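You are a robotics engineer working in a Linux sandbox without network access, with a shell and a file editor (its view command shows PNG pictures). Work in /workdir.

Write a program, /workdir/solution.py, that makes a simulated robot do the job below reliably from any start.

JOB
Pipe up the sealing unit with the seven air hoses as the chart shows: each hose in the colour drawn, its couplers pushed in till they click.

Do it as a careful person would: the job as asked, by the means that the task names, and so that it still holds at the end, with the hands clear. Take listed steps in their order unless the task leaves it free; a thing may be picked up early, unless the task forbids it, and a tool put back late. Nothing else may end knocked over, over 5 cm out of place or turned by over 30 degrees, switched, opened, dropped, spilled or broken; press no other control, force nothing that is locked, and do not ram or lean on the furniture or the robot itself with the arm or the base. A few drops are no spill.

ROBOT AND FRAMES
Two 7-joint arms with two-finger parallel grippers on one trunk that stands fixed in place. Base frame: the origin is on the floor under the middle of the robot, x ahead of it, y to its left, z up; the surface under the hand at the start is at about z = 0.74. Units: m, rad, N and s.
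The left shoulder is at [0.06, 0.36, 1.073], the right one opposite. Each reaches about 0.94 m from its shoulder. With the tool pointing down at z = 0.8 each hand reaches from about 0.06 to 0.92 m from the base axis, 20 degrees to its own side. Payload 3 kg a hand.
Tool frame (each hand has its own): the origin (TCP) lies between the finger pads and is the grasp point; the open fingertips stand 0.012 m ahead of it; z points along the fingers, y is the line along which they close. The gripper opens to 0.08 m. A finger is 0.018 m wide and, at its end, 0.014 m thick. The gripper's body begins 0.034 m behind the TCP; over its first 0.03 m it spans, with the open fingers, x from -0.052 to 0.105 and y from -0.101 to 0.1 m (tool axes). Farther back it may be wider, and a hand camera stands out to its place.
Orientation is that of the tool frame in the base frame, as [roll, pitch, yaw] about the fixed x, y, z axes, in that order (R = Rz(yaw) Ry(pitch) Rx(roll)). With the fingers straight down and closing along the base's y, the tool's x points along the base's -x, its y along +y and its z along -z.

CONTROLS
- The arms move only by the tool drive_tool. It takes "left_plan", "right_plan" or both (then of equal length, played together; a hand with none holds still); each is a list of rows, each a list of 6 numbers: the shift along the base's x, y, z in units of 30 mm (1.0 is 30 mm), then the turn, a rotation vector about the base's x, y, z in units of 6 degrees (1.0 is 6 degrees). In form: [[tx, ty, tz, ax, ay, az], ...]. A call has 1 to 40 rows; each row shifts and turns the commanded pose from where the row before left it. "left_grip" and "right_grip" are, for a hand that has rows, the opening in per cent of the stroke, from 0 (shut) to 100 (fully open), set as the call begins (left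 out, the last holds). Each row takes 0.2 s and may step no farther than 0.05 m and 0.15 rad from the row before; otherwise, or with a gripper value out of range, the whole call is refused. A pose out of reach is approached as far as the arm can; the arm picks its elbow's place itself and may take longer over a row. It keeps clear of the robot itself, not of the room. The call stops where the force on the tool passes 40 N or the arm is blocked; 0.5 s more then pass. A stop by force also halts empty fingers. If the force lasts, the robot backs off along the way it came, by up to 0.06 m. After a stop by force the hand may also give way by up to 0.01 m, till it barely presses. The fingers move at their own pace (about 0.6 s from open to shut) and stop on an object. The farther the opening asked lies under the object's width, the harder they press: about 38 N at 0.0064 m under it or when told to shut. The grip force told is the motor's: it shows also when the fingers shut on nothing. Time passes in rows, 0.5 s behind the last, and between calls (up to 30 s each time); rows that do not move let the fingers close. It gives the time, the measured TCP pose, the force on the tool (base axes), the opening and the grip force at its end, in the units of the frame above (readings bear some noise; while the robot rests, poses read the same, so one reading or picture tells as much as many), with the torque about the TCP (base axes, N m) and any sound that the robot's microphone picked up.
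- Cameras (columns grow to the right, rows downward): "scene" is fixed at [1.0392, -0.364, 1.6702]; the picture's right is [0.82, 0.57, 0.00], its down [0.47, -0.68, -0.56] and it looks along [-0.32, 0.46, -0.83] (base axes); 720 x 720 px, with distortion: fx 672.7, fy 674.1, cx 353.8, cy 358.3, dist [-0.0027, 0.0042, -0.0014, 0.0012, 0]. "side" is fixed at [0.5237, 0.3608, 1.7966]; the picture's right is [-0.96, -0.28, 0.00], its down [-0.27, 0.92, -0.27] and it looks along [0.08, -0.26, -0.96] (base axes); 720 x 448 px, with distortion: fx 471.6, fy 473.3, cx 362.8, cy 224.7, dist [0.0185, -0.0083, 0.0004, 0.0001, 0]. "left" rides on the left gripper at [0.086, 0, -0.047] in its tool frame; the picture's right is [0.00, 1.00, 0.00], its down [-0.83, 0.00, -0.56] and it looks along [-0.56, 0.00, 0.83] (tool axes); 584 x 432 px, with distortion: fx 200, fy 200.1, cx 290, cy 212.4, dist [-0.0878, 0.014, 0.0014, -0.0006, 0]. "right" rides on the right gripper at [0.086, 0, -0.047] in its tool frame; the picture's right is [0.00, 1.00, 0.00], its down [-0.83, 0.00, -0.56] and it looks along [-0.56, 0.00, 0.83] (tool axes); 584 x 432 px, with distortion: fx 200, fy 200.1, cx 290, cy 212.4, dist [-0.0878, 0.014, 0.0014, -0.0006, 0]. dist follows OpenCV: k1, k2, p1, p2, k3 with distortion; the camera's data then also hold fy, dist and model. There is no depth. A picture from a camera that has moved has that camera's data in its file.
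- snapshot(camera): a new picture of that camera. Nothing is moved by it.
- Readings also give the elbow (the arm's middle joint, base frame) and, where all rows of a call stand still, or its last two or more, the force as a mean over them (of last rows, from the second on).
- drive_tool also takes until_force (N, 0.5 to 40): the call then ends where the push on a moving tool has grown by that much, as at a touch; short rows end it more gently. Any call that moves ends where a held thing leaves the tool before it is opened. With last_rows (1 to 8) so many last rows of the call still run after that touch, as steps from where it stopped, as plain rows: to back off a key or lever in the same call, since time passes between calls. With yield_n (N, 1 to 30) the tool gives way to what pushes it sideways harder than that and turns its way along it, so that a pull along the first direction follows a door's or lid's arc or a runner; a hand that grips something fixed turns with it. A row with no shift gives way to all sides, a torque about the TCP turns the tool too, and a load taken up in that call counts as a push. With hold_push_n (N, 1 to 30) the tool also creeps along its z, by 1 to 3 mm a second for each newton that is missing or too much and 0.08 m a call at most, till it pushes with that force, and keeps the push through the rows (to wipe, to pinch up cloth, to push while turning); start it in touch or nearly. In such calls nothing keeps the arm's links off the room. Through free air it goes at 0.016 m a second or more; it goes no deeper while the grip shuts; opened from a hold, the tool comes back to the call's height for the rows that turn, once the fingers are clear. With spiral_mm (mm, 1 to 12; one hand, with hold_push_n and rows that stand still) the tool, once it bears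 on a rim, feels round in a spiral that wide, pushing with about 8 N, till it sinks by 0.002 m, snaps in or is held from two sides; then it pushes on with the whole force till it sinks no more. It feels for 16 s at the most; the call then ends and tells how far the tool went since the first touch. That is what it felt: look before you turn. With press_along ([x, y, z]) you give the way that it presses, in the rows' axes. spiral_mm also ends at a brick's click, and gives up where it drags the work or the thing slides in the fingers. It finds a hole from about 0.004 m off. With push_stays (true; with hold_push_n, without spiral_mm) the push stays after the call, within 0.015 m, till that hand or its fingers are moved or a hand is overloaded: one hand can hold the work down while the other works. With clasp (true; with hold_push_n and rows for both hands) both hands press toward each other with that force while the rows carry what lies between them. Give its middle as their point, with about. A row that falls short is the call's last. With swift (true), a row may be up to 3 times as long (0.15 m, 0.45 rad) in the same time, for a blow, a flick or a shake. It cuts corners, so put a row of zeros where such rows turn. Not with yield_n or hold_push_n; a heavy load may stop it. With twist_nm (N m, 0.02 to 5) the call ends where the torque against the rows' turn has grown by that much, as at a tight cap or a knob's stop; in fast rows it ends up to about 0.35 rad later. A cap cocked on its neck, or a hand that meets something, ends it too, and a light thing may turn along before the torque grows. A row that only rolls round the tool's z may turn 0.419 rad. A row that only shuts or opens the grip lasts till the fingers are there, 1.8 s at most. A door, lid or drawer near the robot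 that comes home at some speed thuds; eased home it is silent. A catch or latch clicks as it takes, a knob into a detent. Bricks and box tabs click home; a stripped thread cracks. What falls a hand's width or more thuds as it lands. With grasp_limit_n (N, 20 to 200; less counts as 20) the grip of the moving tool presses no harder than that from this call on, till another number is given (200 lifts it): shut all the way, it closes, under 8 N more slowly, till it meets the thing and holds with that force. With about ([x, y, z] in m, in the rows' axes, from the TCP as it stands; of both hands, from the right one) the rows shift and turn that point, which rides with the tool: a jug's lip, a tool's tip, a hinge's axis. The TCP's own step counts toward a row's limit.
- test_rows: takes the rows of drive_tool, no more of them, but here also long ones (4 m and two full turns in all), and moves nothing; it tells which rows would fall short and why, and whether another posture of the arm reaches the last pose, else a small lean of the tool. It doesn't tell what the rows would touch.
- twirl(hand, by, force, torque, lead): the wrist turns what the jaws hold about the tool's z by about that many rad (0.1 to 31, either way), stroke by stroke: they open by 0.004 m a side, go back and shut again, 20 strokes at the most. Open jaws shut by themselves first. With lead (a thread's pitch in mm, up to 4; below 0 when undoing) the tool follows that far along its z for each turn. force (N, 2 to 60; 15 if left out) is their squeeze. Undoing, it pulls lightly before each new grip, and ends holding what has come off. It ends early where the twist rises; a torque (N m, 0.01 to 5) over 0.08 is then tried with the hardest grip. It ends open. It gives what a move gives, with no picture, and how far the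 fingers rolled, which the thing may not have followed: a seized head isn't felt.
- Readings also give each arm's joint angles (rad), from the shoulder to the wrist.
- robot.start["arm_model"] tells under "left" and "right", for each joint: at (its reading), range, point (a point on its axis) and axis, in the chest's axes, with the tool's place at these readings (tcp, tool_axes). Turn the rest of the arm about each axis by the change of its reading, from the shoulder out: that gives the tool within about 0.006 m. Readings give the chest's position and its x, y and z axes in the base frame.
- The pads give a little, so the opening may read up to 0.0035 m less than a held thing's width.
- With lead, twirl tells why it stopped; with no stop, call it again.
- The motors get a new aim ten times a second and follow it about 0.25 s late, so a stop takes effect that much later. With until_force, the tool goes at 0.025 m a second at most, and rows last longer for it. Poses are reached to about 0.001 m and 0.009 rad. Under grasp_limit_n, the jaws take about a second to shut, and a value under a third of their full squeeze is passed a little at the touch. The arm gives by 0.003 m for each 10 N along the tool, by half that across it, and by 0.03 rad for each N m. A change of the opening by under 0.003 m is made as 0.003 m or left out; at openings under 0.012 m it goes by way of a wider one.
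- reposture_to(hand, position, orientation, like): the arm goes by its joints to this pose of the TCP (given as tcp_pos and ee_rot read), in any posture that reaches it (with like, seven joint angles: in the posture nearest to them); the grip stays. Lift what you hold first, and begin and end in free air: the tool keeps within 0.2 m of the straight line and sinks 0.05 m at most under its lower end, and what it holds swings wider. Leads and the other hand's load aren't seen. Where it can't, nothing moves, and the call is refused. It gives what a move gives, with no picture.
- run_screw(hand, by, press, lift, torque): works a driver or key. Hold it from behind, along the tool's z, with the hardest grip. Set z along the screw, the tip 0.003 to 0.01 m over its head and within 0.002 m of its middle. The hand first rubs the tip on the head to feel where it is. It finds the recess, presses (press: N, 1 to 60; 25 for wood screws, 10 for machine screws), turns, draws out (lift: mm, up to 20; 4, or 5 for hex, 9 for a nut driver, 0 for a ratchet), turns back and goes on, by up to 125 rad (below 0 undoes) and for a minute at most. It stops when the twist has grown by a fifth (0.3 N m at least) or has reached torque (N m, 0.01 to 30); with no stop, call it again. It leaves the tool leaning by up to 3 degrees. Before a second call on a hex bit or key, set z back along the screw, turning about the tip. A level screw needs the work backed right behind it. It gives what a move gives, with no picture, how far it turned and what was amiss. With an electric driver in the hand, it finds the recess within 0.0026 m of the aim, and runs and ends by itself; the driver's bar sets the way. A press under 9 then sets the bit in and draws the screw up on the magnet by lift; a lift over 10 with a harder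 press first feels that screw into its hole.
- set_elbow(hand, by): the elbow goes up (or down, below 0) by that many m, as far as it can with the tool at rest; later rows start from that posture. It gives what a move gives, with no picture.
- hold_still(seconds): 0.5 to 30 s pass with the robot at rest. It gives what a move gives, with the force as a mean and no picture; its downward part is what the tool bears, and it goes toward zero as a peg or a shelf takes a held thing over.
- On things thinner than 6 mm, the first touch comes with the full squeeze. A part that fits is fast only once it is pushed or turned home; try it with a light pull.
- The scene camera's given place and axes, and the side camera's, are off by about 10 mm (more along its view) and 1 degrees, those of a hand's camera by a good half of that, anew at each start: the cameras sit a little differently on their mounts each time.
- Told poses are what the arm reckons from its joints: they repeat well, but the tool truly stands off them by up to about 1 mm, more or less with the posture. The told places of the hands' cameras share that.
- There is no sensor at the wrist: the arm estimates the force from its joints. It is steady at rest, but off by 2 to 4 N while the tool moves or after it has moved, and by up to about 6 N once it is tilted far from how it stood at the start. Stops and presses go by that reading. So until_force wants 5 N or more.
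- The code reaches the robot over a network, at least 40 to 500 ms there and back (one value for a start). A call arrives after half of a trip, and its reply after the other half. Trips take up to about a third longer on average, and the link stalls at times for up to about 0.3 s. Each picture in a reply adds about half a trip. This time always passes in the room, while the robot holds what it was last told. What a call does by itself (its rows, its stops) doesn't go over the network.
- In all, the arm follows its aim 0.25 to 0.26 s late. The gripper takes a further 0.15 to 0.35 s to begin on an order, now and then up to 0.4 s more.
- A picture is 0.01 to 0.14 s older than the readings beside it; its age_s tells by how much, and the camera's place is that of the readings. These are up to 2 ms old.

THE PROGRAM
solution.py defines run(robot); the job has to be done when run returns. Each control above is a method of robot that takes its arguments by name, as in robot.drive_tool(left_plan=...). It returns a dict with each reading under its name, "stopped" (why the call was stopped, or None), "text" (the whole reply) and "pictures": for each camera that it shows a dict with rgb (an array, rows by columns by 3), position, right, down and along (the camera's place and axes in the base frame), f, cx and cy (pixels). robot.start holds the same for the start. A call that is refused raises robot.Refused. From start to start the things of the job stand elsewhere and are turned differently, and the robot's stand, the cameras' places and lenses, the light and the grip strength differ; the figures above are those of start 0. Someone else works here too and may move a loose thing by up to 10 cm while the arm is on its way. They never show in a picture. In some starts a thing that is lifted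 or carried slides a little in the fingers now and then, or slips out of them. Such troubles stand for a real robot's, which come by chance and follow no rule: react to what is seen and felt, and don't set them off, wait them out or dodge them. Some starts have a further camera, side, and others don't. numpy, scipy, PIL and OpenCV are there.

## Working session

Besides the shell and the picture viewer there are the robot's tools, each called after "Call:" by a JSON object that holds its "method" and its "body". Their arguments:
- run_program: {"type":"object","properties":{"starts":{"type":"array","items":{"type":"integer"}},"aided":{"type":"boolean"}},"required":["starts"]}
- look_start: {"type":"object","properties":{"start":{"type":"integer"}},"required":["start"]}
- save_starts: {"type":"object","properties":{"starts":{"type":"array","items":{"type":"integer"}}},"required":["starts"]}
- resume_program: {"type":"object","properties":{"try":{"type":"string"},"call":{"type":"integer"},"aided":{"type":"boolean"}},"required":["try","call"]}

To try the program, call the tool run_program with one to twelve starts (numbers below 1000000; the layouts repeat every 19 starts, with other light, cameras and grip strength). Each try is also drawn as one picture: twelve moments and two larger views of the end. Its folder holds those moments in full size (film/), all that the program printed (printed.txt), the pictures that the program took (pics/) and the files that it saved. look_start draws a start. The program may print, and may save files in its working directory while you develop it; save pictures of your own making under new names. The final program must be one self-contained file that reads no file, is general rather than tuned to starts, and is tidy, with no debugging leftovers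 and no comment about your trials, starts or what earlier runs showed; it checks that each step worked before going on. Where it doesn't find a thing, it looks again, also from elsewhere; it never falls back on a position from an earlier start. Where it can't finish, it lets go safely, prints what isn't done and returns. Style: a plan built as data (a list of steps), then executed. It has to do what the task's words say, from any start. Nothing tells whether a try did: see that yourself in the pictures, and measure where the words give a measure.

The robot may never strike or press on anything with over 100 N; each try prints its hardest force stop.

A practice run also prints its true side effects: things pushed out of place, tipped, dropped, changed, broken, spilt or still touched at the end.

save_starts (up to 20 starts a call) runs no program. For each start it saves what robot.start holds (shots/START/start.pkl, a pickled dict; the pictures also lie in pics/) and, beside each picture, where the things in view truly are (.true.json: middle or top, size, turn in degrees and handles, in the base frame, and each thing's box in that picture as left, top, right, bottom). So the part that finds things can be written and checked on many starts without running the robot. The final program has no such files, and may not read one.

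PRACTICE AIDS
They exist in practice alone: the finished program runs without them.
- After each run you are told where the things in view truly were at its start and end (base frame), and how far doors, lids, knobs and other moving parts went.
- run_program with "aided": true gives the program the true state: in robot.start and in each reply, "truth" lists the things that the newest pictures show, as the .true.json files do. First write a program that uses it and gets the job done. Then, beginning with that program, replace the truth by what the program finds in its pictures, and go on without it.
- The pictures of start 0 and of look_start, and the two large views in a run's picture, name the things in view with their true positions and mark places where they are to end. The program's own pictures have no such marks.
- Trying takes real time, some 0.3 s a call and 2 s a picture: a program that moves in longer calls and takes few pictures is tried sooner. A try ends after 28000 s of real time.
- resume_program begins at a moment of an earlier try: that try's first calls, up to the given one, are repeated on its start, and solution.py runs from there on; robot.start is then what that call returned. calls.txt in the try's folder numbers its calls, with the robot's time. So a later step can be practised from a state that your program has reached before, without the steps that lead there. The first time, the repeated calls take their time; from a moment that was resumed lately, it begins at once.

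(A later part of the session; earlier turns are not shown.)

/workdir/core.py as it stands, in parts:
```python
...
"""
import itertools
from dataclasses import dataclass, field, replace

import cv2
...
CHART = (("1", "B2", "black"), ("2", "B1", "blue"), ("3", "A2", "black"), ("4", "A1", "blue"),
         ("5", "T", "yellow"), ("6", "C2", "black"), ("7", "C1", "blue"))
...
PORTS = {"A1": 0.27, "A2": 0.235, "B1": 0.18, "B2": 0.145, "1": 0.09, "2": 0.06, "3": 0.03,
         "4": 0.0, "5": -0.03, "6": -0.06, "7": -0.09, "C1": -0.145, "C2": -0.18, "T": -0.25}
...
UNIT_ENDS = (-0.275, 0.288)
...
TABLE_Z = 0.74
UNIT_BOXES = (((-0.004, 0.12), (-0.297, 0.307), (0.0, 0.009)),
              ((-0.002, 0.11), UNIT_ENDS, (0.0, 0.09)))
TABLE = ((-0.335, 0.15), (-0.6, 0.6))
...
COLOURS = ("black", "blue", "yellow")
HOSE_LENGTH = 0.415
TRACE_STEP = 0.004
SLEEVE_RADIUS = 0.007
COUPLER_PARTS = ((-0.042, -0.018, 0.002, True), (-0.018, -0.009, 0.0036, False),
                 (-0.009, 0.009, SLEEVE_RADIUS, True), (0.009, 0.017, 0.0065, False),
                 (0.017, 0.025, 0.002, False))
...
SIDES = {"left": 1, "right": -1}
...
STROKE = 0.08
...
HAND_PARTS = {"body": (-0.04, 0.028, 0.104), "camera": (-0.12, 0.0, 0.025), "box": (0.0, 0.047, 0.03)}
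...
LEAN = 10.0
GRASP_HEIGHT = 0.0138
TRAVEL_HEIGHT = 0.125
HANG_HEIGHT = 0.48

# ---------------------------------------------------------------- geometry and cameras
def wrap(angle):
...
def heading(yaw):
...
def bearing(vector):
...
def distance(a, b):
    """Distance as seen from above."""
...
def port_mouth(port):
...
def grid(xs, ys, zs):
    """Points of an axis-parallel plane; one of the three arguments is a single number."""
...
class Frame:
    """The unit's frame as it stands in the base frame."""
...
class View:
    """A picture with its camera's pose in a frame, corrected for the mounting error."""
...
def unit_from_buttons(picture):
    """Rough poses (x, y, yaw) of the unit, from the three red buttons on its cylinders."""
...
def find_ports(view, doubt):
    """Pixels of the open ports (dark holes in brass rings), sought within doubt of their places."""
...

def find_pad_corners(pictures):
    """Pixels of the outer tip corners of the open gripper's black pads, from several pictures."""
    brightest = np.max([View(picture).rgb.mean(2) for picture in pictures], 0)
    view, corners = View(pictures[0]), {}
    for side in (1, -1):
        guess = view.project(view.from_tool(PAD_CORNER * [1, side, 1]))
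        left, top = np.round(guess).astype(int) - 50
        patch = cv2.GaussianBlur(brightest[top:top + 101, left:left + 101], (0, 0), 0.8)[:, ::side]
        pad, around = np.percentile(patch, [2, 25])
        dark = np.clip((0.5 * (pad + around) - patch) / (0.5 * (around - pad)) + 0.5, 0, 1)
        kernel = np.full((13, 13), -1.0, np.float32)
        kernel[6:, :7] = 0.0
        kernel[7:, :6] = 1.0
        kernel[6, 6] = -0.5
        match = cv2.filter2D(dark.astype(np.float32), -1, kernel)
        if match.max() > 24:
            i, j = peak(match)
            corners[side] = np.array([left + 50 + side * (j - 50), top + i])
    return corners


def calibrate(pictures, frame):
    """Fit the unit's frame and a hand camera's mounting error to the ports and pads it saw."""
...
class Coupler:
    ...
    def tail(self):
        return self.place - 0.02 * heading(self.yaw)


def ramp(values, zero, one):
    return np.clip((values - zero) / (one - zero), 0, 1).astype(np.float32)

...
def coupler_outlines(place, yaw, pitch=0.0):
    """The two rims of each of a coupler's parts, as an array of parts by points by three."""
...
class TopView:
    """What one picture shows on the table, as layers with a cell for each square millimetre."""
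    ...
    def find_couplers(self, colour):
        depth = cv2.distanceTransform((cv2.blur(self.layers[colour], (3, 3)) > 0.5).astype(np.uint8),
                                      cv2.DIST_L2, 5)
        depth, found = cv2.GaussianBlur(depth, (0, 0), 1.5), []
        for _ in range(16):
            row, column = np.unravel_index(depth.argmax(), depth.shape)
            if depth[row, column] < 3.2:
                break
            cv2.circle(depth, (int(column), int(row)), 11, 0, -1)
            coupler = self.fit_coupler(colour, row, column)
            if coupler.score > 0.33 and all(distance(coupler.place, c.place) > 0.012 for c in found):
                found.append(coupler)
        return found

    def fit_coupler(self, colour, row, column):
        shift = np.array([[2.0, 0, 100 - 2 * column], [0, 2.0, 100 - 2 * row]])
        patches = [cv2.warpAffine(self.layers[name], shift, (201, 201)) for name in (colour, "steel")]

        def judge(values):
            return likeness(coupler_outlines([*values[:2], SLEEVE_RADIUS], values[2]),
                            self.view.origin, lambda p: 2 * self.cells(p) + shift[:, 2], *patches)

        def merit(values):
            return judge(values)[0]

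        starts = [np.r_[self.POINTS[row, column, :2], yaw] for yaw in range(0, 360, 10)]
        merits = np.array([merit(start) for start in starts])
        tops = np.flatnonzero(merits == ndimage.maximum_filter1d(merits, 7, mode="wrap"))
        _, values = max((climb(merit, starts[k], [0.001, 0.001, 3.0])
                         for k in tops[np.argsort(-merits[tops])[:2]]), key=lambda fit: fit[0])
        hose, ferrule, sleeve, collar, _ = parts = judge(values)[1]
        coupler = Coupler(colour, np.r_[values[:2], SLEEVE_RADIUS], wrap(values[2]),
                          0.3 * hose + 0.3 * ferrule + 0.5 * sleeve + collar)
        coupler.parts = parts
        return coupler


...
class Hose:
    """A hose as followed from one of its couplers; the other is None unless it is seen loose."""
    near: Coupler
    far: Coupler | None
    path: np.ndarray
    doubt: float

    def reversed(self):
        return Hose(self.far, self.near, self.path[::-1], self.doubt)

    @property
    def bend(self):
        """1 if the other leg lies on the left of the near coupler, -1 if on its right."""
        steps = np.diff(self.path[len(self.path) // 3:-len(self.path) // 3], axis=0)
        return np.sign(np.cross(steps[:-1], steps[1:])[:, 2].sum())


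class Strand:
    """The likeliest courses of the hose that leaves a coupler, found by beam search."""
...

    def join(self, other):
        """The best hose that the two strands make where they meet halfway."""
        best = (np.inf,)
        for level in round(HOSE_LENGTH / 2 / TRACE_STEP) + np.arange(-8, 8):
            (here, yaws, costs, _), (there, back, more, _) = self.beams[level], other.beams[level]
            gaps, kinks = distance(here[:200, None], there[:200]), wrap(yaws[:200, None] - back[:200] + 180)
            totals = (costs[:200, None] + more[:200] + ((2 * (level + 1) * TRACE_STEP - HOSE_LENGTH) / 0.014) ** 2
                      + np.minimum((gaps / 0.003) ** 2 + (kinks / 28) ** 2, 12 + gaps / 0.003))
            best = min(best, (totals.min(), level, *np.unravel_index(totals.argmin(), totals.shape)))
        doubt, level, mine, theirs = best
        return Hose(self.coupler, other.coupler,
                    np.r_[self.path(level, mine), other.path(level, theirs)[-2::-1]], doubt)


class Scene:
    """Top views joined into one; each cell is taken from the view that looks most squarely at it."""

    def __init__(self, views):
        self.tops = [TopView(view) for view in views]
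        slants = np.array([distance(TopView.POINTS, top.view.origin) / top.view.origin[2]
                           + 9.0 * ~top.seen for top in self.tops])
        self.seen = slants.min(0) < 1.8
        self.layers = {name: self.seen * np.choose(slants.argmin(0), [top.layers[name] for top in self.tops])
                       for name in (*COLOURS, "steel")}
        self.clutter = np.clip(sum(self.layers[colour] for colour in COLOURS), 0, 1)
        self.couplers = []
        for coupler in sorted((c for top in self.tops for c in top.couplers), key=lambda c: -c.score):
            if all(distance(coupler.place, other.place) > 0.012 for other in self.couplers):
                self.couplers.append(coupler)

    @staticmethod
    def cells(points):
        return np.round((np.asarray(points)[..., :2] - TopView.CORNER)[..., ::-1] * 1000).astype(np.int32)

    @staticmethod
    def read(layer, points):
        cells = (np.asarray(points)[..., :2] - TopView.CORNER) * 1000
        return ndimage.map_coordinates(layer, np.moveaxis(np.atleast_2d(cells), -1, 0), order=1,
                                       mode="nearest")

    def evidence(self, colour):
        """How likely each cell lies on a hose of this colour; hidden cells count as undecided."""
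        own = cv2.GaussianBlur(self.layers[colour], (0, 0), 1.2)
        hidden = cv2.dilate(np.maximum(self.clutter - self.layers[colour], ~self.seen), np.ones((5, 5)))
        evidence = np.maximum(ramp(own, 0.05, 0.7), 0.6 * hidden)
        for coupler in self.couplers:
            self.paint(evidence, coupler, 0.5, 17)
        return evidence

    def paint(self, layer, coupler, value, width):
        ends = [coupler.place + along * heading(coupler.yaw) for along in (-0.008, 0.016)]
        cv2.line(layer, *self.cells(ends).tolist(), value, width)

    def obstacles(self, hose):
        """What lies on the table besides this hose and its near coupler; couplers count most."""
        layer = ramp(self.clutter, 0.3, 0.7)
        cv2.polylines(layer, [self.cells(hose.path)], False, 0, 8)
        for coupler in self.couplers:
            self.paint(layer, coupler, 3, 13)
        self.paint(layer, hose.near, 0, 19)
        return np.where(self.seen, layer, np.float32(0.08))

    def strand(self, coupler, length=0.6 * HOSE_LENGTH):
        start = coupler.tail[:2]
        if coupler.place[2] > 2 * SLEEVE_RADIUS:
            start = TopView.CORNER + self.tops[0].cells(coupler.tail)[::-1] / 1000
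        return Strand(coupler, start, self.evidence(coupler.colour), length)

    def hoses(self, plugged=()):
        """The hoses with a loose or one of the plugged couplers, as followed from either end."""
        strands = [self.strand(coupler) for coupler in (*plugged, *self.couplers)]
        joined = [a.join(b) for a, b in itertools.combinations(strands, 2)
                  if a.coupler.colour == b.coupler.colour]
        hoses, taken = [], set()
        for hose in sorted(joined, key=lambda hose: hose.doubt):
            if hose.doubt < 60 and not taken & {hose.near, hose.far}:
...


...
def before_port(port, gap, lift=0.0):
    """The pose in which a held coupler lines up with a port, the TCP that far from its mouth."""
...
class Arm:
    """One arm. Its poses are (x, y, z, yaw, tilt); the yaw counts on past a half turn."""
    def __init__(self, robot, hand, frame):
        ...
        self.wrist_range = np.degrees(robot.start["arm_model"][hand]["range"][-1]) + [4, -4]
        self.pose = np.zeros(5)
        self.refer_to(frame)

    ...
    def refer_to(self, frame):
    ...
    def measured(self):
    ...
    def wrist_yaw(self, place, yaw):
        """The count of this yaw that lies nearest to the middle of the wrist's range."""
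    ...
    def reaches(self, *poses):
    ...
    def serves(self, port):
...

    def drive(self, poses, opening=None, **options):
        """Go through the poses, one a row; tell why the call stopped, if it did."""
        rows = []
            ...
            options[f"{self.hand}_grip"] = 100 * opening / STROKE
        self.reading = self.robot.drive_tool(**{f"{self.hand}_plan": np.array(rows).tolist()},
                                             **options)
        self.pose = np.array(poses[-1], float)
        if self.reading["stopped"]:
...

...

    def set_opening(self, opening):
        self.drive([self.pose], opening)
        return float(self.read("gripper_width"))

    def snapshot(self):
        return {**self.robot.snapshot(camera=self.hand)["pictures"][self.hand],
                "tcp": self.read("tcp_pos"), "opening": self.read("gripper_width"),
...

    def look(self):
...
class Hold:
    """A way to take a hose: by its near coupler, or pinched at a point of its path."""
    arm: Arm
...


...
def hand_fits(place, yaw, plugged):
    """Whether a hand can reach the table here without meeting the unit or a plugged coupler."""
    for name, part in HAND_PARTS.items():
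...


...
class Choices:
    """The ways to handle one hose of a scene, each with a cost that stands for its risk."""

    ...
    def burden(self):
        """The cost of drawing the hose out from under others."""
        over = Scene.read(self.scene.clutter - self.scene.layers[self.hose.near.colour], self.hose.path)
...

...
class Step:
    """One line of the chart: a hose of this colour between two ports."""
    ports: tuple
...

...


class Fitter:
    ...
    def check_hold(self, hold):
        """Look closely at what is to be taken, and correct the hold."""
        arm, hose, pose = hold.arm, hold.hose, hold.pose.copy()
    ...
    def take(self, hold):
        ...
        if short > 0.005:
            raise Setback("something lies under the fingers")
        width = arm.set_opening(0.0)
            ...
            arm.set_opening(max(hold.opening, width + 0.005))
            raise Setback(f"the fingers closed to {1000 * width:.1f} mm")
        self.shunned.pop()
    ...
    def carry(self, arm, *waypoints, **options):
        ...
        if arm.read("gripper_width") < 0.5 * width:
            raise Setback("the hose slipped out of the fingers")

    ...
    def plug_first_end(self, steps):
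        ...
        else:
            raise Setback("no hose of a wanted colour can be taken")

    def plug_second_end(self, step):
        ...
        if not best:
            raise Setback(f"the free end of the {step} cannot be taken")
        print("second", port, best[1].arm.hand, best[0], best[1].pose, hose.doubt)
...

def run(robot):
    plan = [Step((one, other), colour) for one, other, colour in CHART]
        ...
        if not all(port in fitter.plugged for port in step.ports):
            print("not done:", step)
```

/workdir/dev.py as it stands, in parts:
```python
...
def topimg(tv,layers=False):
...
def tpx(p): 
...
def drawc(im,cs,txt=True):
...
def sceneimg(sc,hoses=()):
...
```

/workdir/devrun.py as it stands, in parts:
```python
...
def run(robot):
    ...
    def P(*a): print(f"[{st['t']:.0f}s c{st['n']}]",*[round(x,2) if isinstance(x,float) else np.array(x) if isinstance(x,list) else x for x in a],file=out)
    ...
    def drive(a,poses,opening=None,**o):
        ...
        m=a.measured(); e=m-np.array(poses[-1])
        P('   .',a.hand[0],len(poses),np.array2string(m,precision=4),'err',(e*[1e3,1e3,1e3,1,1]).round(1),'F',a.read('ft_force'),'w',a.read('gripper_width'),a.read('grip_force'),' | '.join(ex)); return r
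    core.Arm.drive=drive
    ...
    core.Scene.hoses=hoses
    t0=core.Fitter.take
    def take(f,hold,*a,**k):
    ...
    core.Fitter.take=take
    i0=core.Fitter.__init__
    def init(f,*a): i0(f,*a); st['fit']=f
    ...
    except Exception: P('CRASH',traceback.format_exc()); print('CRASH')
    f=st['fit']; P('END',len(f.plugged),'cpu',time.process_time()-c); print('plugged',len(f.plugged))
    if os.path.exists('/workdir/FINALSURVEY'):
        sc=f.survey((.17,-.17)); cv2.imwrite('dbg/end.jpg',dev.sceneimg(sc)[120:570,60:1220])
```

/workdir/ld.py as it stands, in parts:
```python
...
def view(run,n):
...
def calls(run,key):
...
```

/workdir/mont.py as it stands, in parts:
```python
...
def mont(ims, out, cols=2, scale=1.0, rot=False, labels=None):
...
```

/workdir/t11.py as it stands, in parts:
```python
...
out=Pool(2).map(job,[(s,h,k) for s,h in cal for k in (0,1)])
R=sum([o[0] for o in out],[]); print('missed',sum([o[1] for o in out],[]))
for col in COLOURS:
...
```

View /workdir/v/a.jpg

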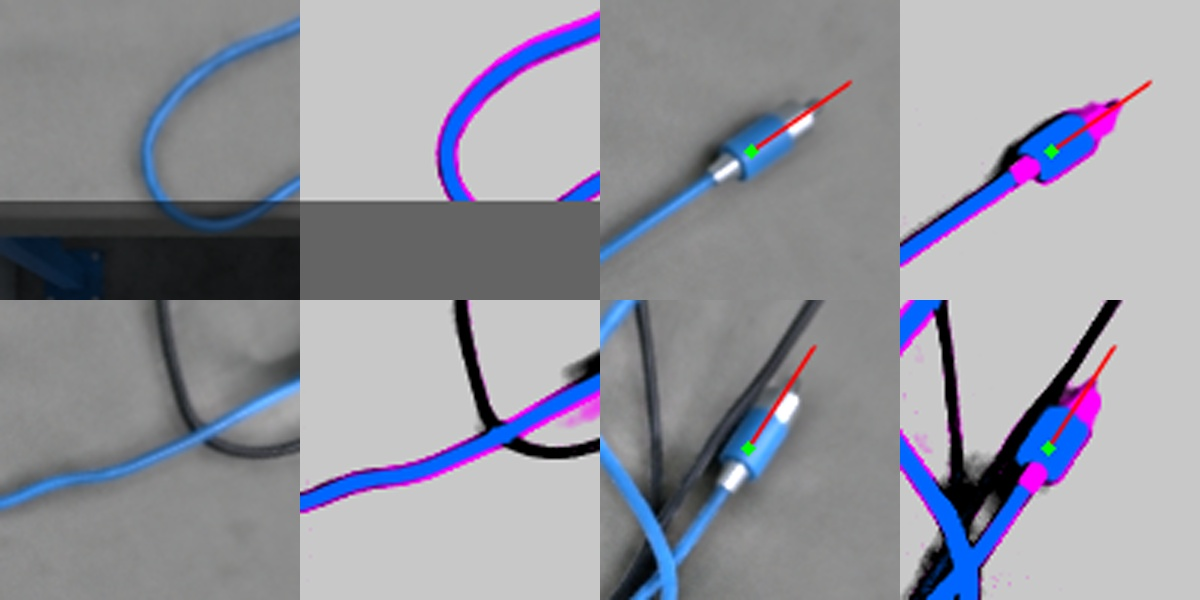

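```bash
cd /workdir; sed -i "s/print('missed',sum(\[o\[1\] for o in out\],\[\]))/print('missed',[m for m in sum([o[1] for o in out],[]) if m[3]<1.2])/" t11.py; cat > t17.py <<'E'
from ld import *
cal=pickle.load(open('cal.pkl','rb')); ims=[]
for s,h,k,p in ((20,'left',0,(-.1,.23)),(20,'left',1,(-.07,.26)),(22,'left',0,(-.1,.13)),(22,'left',1,(-.1,.13)),(30,'left',0,(-.26,-.01)),(33,'left',0,(-.19,-.04))):
    fr,m,shots=cal[s,h]; t=TopView(View(shots[k],Frame(*fr),m)); c=tpx(p)
    for L in (0,1): ims.append(drawc(topimg(t,L),t.couplers)[c[1]-45:c[1]+45,c[0]-45:c[0]+45])
    print([(round(k.score,2),k.parts) for k in t.couplers if distance(k.place,p)<.06])
mont(ims,'v/a.jpg',6,3)
E
python3 t17.py
```

```text
[(np.float64(0.79), array([-0.204,  0.531,  0.289,  0.544,  0.588]))]
[(np.float64(1.13), array([0.649, 0.52 , 0.458, 0.552, 0.595]))]
[(np.float64(0.91), array([0.341, 0.362, 0.568, 0.411, 0.356]))]
[(np.float64(1.11), array([0.698, 0.289, 0.648, 0.489, 0.464]))]
[]
[(np.float64(0.38), array([-0.021, -0.082,  0.433,  0.196,  0.493]))]
```

View /workdir/v/a.jpg

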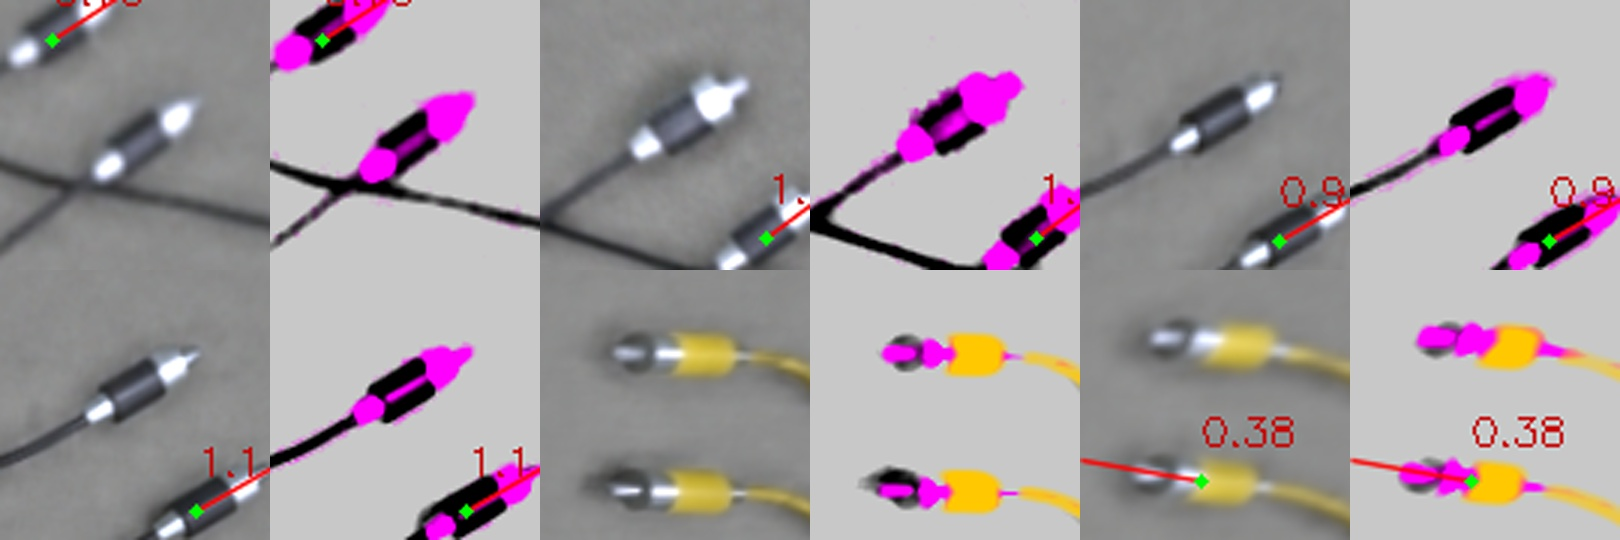

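```bash
cd /workdir; python3 - <<'E'
import re
def sub(f,a,b):
    s=open(f).read(); assert a in s,(f,a); open(f,'w').write(s.replace(a,b))
f='src/30_see.py'
sub(f,"""        depth = cv2.distanceTransform((cv2.blur(self.layers[colour], (3, 3)) > 0.5).astype(np.uint8),
                                      cv2.DIST_L2, 5)
        depth, found = cv2.GaussianBlur(depth, (0, 0), 1.5), []
        for _ in range(16):""","""        patches = cv2.morphologyEx((cv2.blur(self.layers[colour], (3, 3)) > 0.5).astype(np.uint8),
                                   cv2.MORPH_CLOSE, np.ones((5, 5)))
        depth = cv2.GaussianBlur(cv2.distanceTransform(patches, cv2.DIST_L2, 5), (0, 0), 1.5)
        depth += cv2.GaussianBlur(self.layers["steel"], (0, 0), 8) * 4
        found = []
        for _ in range(20):""")
sub(f,"if depth[row, column] < 3.2:","if depth[row, column] < 3.8:")
sub(f,"""            if coupler.score > 0.33 and all(distance(coupler.place, c.place) > 0.012 for c in found):
                found.append(coupler)
""","""            if coupler.score > 0.15 and not any(coupler.overlaps(other) for other in found):
                found.append(coupler)
""")
sub(f,"""        hose, ferrule, sleeve, collar, _ = parts = judge(values)[1]
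        coupler = Coupler(colour, np.r_[values[:2], SLEEVE_RADIUS], wrap(values[2]),
                          0.3 * hose + 0.3 * ferrule + 0.5 * sleeve + collar)
        coupler.parts = parts
        return coupler
""","""        hose, ferrule, sleeve, collar, _ = judge(values)[1]
        return Coupler(colour, np.r_[values[:2], SLEEVE_RADIUS], wrap(values[2]),
                       0.3 * hose + 0.3 * ferrule + 0.5 * sleeve + collar)
""")
sub(f,"""        return self.place - 0.02 * heading(self.yaw)
""","""        return self.place - 0.02 * heading(self.yaw)

    def overlaps(self, other):
        return distance(self.place, other.place) < 0.012
""")
f='src/40_scene.py'
s=open(f).read(); s=s[:s.index('class Scene:')]+'''class Scene:
    """Top views joined into one; each cell comes from the view that looks most squarely at it."""

    def __init__(self, views, least_score=0.33):
        self.tops = [TopView(view) for view in views]
        slants = np.array([distance(TopView.POINTS, top.view.origin) / top.view.origin[2]
                           + 9.0 * ~top.seen for top in self.tops])
        self.sources, self.seen = slants.argmin(0), slants.min(0) < 1.8
        self.layers = {name: self.seen * self.sources.choose([t.layers[name] for t in self.tops])
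                       for name in COLOURS}
        self.clutter = np.clip(sum(self.layers.values()), 0, 1)
        self.couplers = []
        for found in sorted((c for top in self.tops for c in top.couplers), key=lambda c: -c.score):
            if found.score > least_score and not any(found.overlaps(c) for c in self.couplers):
                self.couplers.append(found)

    @staticmethod
    def cells(points):
        cells = (np.asarray(points)[..., :2] - TopView.CORNER) * 1000
        return np.round(cells[..., ::-1]).astype(np.int32)

    @staticmethod
    def read(layer, points):
        cells = (np.asarray(points)[..., :2] - TopView.CORNER) * 1000
        return ndimage.map_coordinates(layer, np.moveaxis(np.atleast_2d(cells), -1, 0), order=1,
                                       mode="nearest")

    def source(self, point):
        """The top view from which the scene has the cell at this point."""
        column, row = self.cells(point)
        return self.tops[self.sources[row, column]]

    def paint(self, layer, coupler, value, width):
        ends = [coupler.place + along * heading(coupler.yaw) for along in (-0.008, 0.016)]
        cv2.line(layer, *self.cells(ends).tolist(), value, width)

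    def evidence(self, colour):
        """How likely each cell lies on a hose of this colour; hidden cells count as undecided."""
        own = cv2.GaussianBlur(self.layers[colour], (0, 0), 1.2)
        hidden = np.maximum(self.clutter - self.layers[colour], ~self.seen)
        evidence = np.maximum(ramp(own, 0.05, 0.7), 0.6 * cv2.dilate(hidden, np.ones((5, 5))))
        for coupler in self.couplers:
            self.paint(evidence, coupler, 0.5, 17)
        return evidence

    def obstacles(self, hose):
        """What lies on the table besides this hose and its near coupler; couplers count most."""
        layer = ramp(self.clutter, 0.3, 0.7)
        cv2.polylines(layer, [self.cells(hose.path)], False, 0, 8)
        for coupler in self.couplers:
            outlines = self.source(coupler.place).cells(coupler_outlines(coupler.place, coupler.yaw))
            hull = cv2.convexHull(np.round(outlines[1:]).astype(np.int32).reshape(-1, 2))
            cv2.fillConvexPoly(layer, hull, 0)
            cv2.polylines(layer, [hull], True, 0, 5)
        for coupler in self.couplers:
            if coupler is not hose.near:
                self.paint(layer, coupler, 3, 13)
        return np.where(self.seen, layer, np.float32(0.08))

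    def strand(self, coupler, length):
        start = coupler.tail[:2]
        if coupler.place[2] > 2 * SLEEVE_RADIUS:
            start = TopView.CORNER + self.source(start).cells(coupler.tail)[::-1] / 1000
        return Strand(coupler, start, self.evidence(coupler.colour), length)

    def hoses(self, plugged=(), strangers=()):
        """The hoses on the loose and the given plugged couplers, as followed from either end.

        A coupler that lies where one of the strangers lay is hardly on a plugged hose.
        """
        strands = [self.strand(coupler, 1.06 * HOSE_LENGTH) for coupler in plugged]
        strands += [self.strand(coupler, 0.6 * HOSE_LENGTH) for coupler in self.couplers]
        joined = [a.join(b) for a, b in itertools.combinations(strands, 2)
                  if a.coupler.colour == b.coupler.colour]
        for hose in joined:
            hose.doubt += 35 * (hose.near in plugged and any(
                hose.far.overlaps(c) and abs(wrap(hose.far.yaw - c.yaw)) < 20 for c in strangers))
        hoses, taken = [], set()
        for hose in sorted(joined, key=lambda hose: hose.doubt):
            if hose.doubt < 55 and not taken & {hose.near, hose.far}:
                hoses += [hose, hose.reversed()]
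                taken |= {hose.near, hose.far}
        return hoses + [strand.alone() for strand in strands if strand.coupler not in taken]
'''
open(f,'w').write(s)
sub(f,'''    def join(self, other):''','''    def alone(self):
        return Hose(self.coupler, None, self.path(len(self.beams) - 1, 0))

    def join(self, other):''')
sub(f,'''    doubt: float

    def reversed(self):
        return Hose(self.far, self.near, self.path[::-1], self.doubt)
''','''    doubt: float = 0.0

    def reversed(self):
        """The hose from its other end; an unseen coupler is supposed there, with no score."""
        supposed = Coupler(self.near.colour, 6 * self.path[-1] - 5 * self.path[-2],
                           bearing(self.path[-1] - self.path[-2]), 0.0)
        return Hose(self.far or supposed, self.near, self.path[::-1], self.doubt)
''')
f='src/00_head.py'
sub(f,"GRASP_HEIGHT = 0.0138\n","GRASP_HEIGHT = 0.0146\nPINCH_HEIGHT = 0.0136\n")
sub(f,"HANG_HEIGHT = 0.48\n","HANG_LENGTH, HANG_OFFSET = 0.454, 0.045  # a hose held by a coupler: below and behind the TCP\nPUSH_FORCE = 26.0\nMOST_MOVES = 60\n")
f='src/50_arm.py'
sub(f,"""        self.pose = np.zeros(5)
        self.refer_to""","""        self.pose, self.sounds = np.zeros(5), set()
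        self.refer_to""")
sub(f,"""        self.reading = self.robot.drive_tool(**{f"{self.hand}_plan": np.array(rows).tolist()},
                                             **options)
""","""        options[f"{self.hand}_plan"] = np.array(rows).tolist()
        self.reading = self.listen(self.robot.drive_tool(**options))
""")
sub(f,"""    def drive(self""","""    def listen(self, reply):
        for line in reply["text"].splitlines():
            if line.startswith("heard"):
                self.sounds.update(re.findall(r"[a-z]+", line))
        return reply

    def heard(self, sound):
        \"\"\"Whether there was this sound since it was last asked for.\"\"\"
        there = sound in self.sounds
        self.sounds.discard(sound)
        return there

    def drive(self""")
sub(f,"""    def set_opening(self""","""    def settle(self):
        \"\"\"Make up for the sag that keeps the tool off its pose.\"\"\"
        error = np.r_[np.clip(self.pose - self.measured(), -0.004, 0.004)[:3], 0, 0]
        if np.linalg.norm(error) > 0.0006:
            self.drive([self.pose + error])

    def set_opening(self""")
sub(f,"""        return {**self.robot.snapshot(camera=self.hand)["pictures"][self.hand],""","""        return {**self.listen(self.robot.snapshot(camera=self.hand))["pictures"][self.hand],""")
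sub('src/00_head.py',"import itertools\nfrom dataclasses import dataclass, field, replace","import itertools\nimport re\nfrom dataclasses import dataclass, replace")
E
cat > src/60_choose.py <<'E'


# ---------------------------------------------------------------- planning moves

@dataclass(eq=False)
class Hold:
    """A way to take a hose: by its near coupler, or pinched at a point of its path."""
    cost: float
    arm: Arm
    hose: Hose
    pose: np.ndarray
    opening: float
    point: int | None = None


@dataclass(eq=False)
class Leg:
    """A part of the way, with the length of a row and the number of rows that ease it."""
    waypoints: list
    step: float = 0.04
    ease: int = 3


@dataclass(eq=False)
class Move:
    """Take a hose, carry it along the legs, and plug it into the port or, with none, let go."""
    cost: float
    choices: "Choices"
    hold: Hold
    legs: list
    landing: np.ndarray
    port: str | None = None

    def dearer(self, extra):
        return replace(self, cost=self.cost + extra)


def cheapest(options):
    return min(filter(None, options), key=lambda option: option.cost, default=None)


def pose_at(place, z, yaw):
    return np.array([place[0], place[1], z, yaw, LEAN])


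def turned(points, yaw):
    return np.asarray(points)[..., :2] @ heading(np.array([yaw, yaw + 90]))


def rectangle(place, yaw, back, front, half_width, spacing):
    """Rows of points, from back to front, that fill a rectangle turned to this yaw."""
    ahead = np.linspace(back, front, round((front - back) / spacing) + 1)
    aside = np.linspace(-half_width, half_width, round(2 * half_width / spacing) + 1)
    return place[:3] + turned(grid(ahead, aside, 0.0), yaw)


def hand_fits(place, yaw, plugged):
    """Whether a hand can reach the table here without meeting the unit or a plugged coupler."""
    for name, part in HAND_PARTS.items():
        x, y, _ = rectangle(place, yaw, *part, 0.008).T
        if np.any((x > -0.004) & (y > UNIT_ENDS[0] - 0.006) & (y < UNIT_ENDS[1] + 0.006)):
            return False
        if name != "box" and any(np.any((x > -0.03) & (abs(y - PORTS[port]) < 0.009))
                                 for port in plugged):
            return False
    x, y, _ = rectangle(place, yaw, -0.012, 0.012, 0.028, 0.008).T
    (front, _), (right, left), _ = UNIT_BOXES[0]
    return not np.any((x > front - 0.004) & (y > right) & (y < left))


def on_table(points, margin):
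    """Whether all the points lie on the table in front of the unit."""
    x, y = np.atleast_2d(points)[:, :2].T
    return np.all((x > TABLE[0][0] + margin) & (x < -margin) & (abs(y) < TABLE[1][1] - 0.1))


def under_loop(place, ports):
    """How surely the hose between these ports will hang over a place."""
    low, high = sorted(PORTS[port] for port in ports)
    return float(ramp(max(low - place[1], place[1] - high, -0.25 - place[0]), 0.05, 0.0))


class Choices:
    """The ways to handle one hose of a scene, each with a cost that stands for its risk."""

    def __init__(self, fitter, scene, hose, anchor=None):
        self.arms, self.plugged, self.shunned = fitter.arms, fitter.plugged, list(fitter.shunned)
        self.scene, self.hose, self.anchor = scene, hose, anchor
        self.obstacles = scene.obstacles(hose)
        self.surroundings = cv2.blur(np.minimum(self.obstacles, 1), (45, 45))
        others = self.obstacles.copy()
        if hose.far:
            scene.paint(others, hose.far, 0, 19)
        self.crowding = 20 * cv2.blur(cv2.blur(others, (65, 65)), (65, 65))

    def burden(self):
        """The cost of drawing the hose out from under others."""
        path = self.hose.path
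        over = Scene.read(self.scene.clutter - self.scene.layers[self.hose.near.colour], path)
        beside = Scene.read(cv2.dilate(np.minimum(self.obstacles, 1), np.ones((13, 13))), path)
        weights = np.where(np.arange(len(path)) * TRACE_STEP < 0.06, 2.5, 1.0)
        return min(float(weights @ (0.25 * ramp(over, 0.3, 0.7) + 0.015 * beside)), 2.0)

    def hold_at(self, arm, place, yaw, opening, cost, point=None):
        pose = pose_at(place, PINCH_HEIGHT if point else GRASP_HEIGHT, arm.wrist_yaw(place, yaw))
        if not arm.reaches(pose) or not hand_fits(pose, yaw, self.plugged):
            return None

        def met(back, front, half_width):
            return Scene.read(self.obstacles, rectangle(pose, yaw, back, front, half_width, 0.0015))

        under_fingers = met(-0.01, 0.013, opening / 2 + 0.016).mean()
        under_camera = met(-0.11, -0.08, 0.018).mean()
        through_jaws = min(met(*span, opening / 2 + 0.006).clip(0, 1).max(1).mean()
                           for span in ((-0.036, -0.022), (0.022, 0.036)))
        cost += (25 * under_fingers + 0.3 * under_camera + 3 * through_jaws
                 + 2 * Scene.read(self.surroundings, pose)[0]
                 + 1.5 * sum(distance(pose, place) < 0.018 for place in self.shunned))
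        return Hold(cost + abs(pose[3]) / 900, arm, self.hose, pose, opening, point)

    def grasp(self, arm):
        """The best hold on the coupler's sleeve; closing fingers take up some skew."""
        coupler = self.hose.near
        return cheapest(self.hold_at(arm, coupler.place, coupler.yaw + skew,
                                     0.022 + 0.00022 * abs(skew), (skew / 26) ** 2)
                        for skew in range(-24, 25, 8) if coupler.score)

    def pinch(self, arm):
        """The best hold on the hose: near the coupler if it is plugged in, else at its middle."""
        path, holds = self.hose.path, []
        favoured = 0.04 if self.anchor else HOSE_LENGTH / 2
        own = cv2.dilate(self.scene.layers[self.hose.near.colour], np.ones((3, 3)))
        for point in range(5, min(len(path) - 3, round(0.58 * HOSE_LENGTH / TRACE_STEP))):
            if Scene.read(own, path[point - 2:point + 3]).min() < 0.35:
                continue
            nearby = path[point - 3:point + 4] - path[point]
            for flip, skew in itertools.product((0, 180), (0, 20, -20)):
                yaw = bearing(nearby[-1] - nearby[0]) + flip + skew
                opening = max(0.011 + 2 * np.abs(nearby @ heading(yaw + 90)).max(), 0.014)
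                cost = 6 * abs(point * TRACE_STEP - favoured) + (skew / 40) ** 2
                holds.append(self.hold_at(arm, path[point], yaw, opening, cost, point))
        return cheapest(holds)

    def takers(self, place, yaw, ports):
        """The arms that could take a coupler that lies about so to one of the ports."""
        return [arm for arm in self.arms if any(arm.serves(port) for port in ports)
                and arm.reaches(pose_at(place + [0.02, -0.03 * arm.side, 0], GRASP_HEIGHT,
                                        arm.wrist_yaw(place, yaw)))]

    def allows(self, hold, *poses):
        """Whether the arm and, if it is plugged in, the hose are long enough for the poses."""
        if self.anchor:
            root = port_mouth(self.anchor) + [-0.036, 0, 0.01]
            spans = np.linalg.norm(np.array(poses)[:, :3] - root, axis=1)
            if spans.max() > HOSE_LENGTH - 0.03 - (hold.point or 0) * TRACE_STEP:
                return False
        return hold.arm.reaches(*poses)

    def hanging(self, hold, foot, over, length):
        """Legs that lift the hose above foot and bring it to touch the table below a pose.

        It leaves and meets the table slowly, and is eased for one period, so as not to swing.
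        """
        lifted = pose_at(np.clip(foot, [-0.24, -1, 0], [-0.08, 1, 0]), over[2], over[3])
        lifted = next(pose for pose in np.linspace(lifted, over, 21) if self.allows(hold, pose))
        nearly, clear = (pose_at(lifted, max(length + z, 0.1), over[3]) for z in (-0.06, 0.015))
        return [Leg([hold.pose + [0, 0, 0.06, 0, 0], nearly]), Leg([clear], 0.004, 1),
                Leg([lifted, over, pose_at(over, length + 0.022, over[3])], 0.04,
                    round(10 * np.sqrt(length))),
                Leg([pose_at(over, length - 0.018, over[3])], 0.003, 1)]

    def first_end(self, hold, port, mate):
        """The move to a port that lays the hose in two stretches, with its far end in the open."""
        root, ahead = np.array([-0.03, PORTS[port], 0.0]), np.array([HANG_OFFSET, 0, 0])
        options = []
        for side, x, aside in itertools.product((1, -1), (-0.16, -0.19, -0.22, -0.25),
                                                np.arange(0.19, 0.39, 0.03)):
            tip = np.array([x, PORTS[port] + side * aside, 0.0])
            span = distance(tip, root) / HOSE_LENGTH
            if span > 0.98 or not on_table(tip, 0.04):
                continue
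            outward = bearing(tip - root) + side * np.degrees(np.arccos(span))
            knee = root + HOSE_LENGTH / 2 * heading(outward)
            back = (knee - tip) / distance(knee, tip)
            way = [pose_at(place + ahead, HANG_LENGTH + z, 0) for place, z in (
                (tip, 0.055), (tip + 0.02 * back, -0.018), (tip + 0.12 * back, -0.064),
                (knee, -0.154))]
            if hold.arm.reaches(*way):
                landing = tip + 0.025 * back
                takers = self.takers(landing, bearing(-back), [mate])
                cost = (Scene.read(self.crowding, landing)[0] + 4 * abs(x + 0.2)
                        + 1.0 * (side * (PORTS[mate] - PORTS[port]) < 0)
                        + 0.3 * (side != self.hose.bend) + 2.0 * (not takers))
                options.append((cost, way, landing))
        if not options:
            return None
        cost, way, landing = min(options, key=lambda option: option[0])
        foot = (self.hose.far or self.hose.near).place + ahead
        legs = [*self.hanging(hold, foot, way[0], HANG_LENGTH),
                Leg([*way[1:], before_port(port, 0.06, 0.04)], 0.03, 4)]
        return Move(hold.cost + cost, self, hold, legs, landing, port)

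    def second_end(self, hold, port):
        """The move to a port in an arc over the other hoses."""
        middle = np.clip((hold.pose[1] + PORTS[port]) / 2, *PORTS[self.anchor] + np.r_[-0.28, 0.28])
        way = [hold.pose + [0, 0, 0.07, 0, 0], pose_at([-0.19, middle], 0.17, 0.3 * hold.pose[3]),
               before_port(port, 0.1, 0.07), before_port(port, 0.06, 0.04)]
        cost = hold.cost + 0.3 * abs(hold.arm.pose[1] - hold.pose[1])
        return Move(cost, self, hold, [Leg(way, 0.03)], hold.pose[:3], port)

    def shift(self, hold, ports):
        """The move that lays the coupler in the open, where an arm can take it to a port."""
        coupler, options = self.hose.near, []
        length = 0.036 + hold.point * TRACE_STEP if hold.point else 0.0
        shape = np.r_[[hold.pose[:3]], self.hose.path[:(hold.point or 0) + 12:4]] - coupler.place
        for turn, x, y in itertools.product(range(-150, 181, 30), np.arange(-0.26, -0.13, 0.03),
                                            np.arange(-0.45, 0.46, 0.03)):
            place = np.array([x, y, 0.0])
            points, far = place + turned(shape, turn), distance(place, coupler.place)
            if on_table(points, 0.05) and far > 0.04:
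                cost = (1.2 * Scene.read(self.crowding, place)[0] + 4 * abs(x + 0.19)
                        + 0.3 * Scene.read(self.crowding, points).mean() + abs(turn) / 400
                        + far * (1.2 if hold.point or self.anchor else 4.0))
                options.append((cost, place, points[0], turn))
        for cost, place, end, turn in sorted(options, key=lambda option: option[0]):
            yaw = hold.pose[3] + turn
            over = pose_at(place, max(length + 0.055, TRAVEL_HEIGHT), yaw)
            way = [pose_at(place + share * (end - place), 0.03 + rest * max(length - 0.048, 0), yaw)
                   for share, rest in ((0.1, 1.0), (0.4, 0.85), (0.75, 0.45), (1.0, 0.0))]
            if (self.allows(hold, over, *way) and self.takers(place, coupler.yaw + turn, ports)
                    and hand_fits(end, yaw, self.plugged)
                    and hand_fits(place + [0.02, 0, 0], coupler.yaw + turn, self.plugged)):
                legs = (self.hanging(hold, coupler.place, over, length) if hold.point
                        else [Leg([pose_at(hold.pose, 0.085, hold.pose[3]), over])])
                return Move(hold.cost + cost - 0.5 * hold.arm.side * hold.pose[1], self, hold,
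                            [*legs, Leg(way, 0.025)], place)
        return None

    def best_shift(self, ports):
        holds = [hold for arm in self.arms for hold in (self.grasp(arm), self.pinch(arm)) if hold]
        return cheapest(self.shift(hold, ports) for hold in holds)
E
cat > src/70_job.py <<'E'


# ---------------------------------------------------------------- doing the job

class Setback(Exception):
    """Something went otherwise than meant and has to be tried again."""


@dataclass(eq=False)
class Step:
    """One line of the chart: a hose of this colour between two ports."""
    ports: tuple
    colour: str
    landing: float | None = None
    tries: int = 0

    def __str__(self):
        return f"{self.colour} hose from {' to '.join(self.ports)}"

    @property
    def side(self):
        return np.sign(sum(PORTS[port] for port in self.ports))


class Fitter:
    """Works through the plan with both arms and keeps track of what is plugged in."""

    def __init__(self, robot, plan):
        self.robot, self.plan, self.arms = robot, plan, []
        self.plugged, self.doubtful = set(), set()
        self.shunned, self.strangers = [], []
        self.setbacks = self.shifts = 0

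    def steps(self, ends):
        """The steps that have so many ends plugged in."""
        return [step for step in self.plan if len(self.plugged & set(step.ports)) == ends]

    # Moving.

    def go(self, arm, *waypoints, **options):
        stopped = arm.move(*waypoints, **options)
        if stopped:
            raise Setback(stopped)

    def travel(self, arm, pose, opening=None):
        """Park the other hand, then take this one, empty, over everything to a pose."""
        for other in self.arms:
            if other is not arm:
                self.park(other)
        self.rise(arm)
        self.go(arm, pose, step=0.048, opening=opening)

    def rise(self, arm):
        if arm.pose[2] < TRAVEL_HEIGHT - 0.012:
            arm.shift(z=TRAVEL_HEIGHT - arm.pose[2], step=0.03, ease=2)

    def sink(self, arm, pose):
        """Feel the way down to a pose; tell by how much the tool stays above it."""
        heights = [z for z in (*np.arange(0.028, 0.003, -0.004), 0.002, 0.001, 0.0)
                   if pose[2] + z < arm.pose[2] + 0.001]
        arm.drive([pose + [0, 0, z, 0, 0] for z in heights], until_force=10)
        return arm.measured()[2] - pose[2]

    def park(self, arm):
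        pose = np.array([-0.2, 0.5 * arm.side, 0.27, 0, 0])
        if np.abs(arm.pose - pose)[:3].max() > 0.02:
            self.rise(arm)
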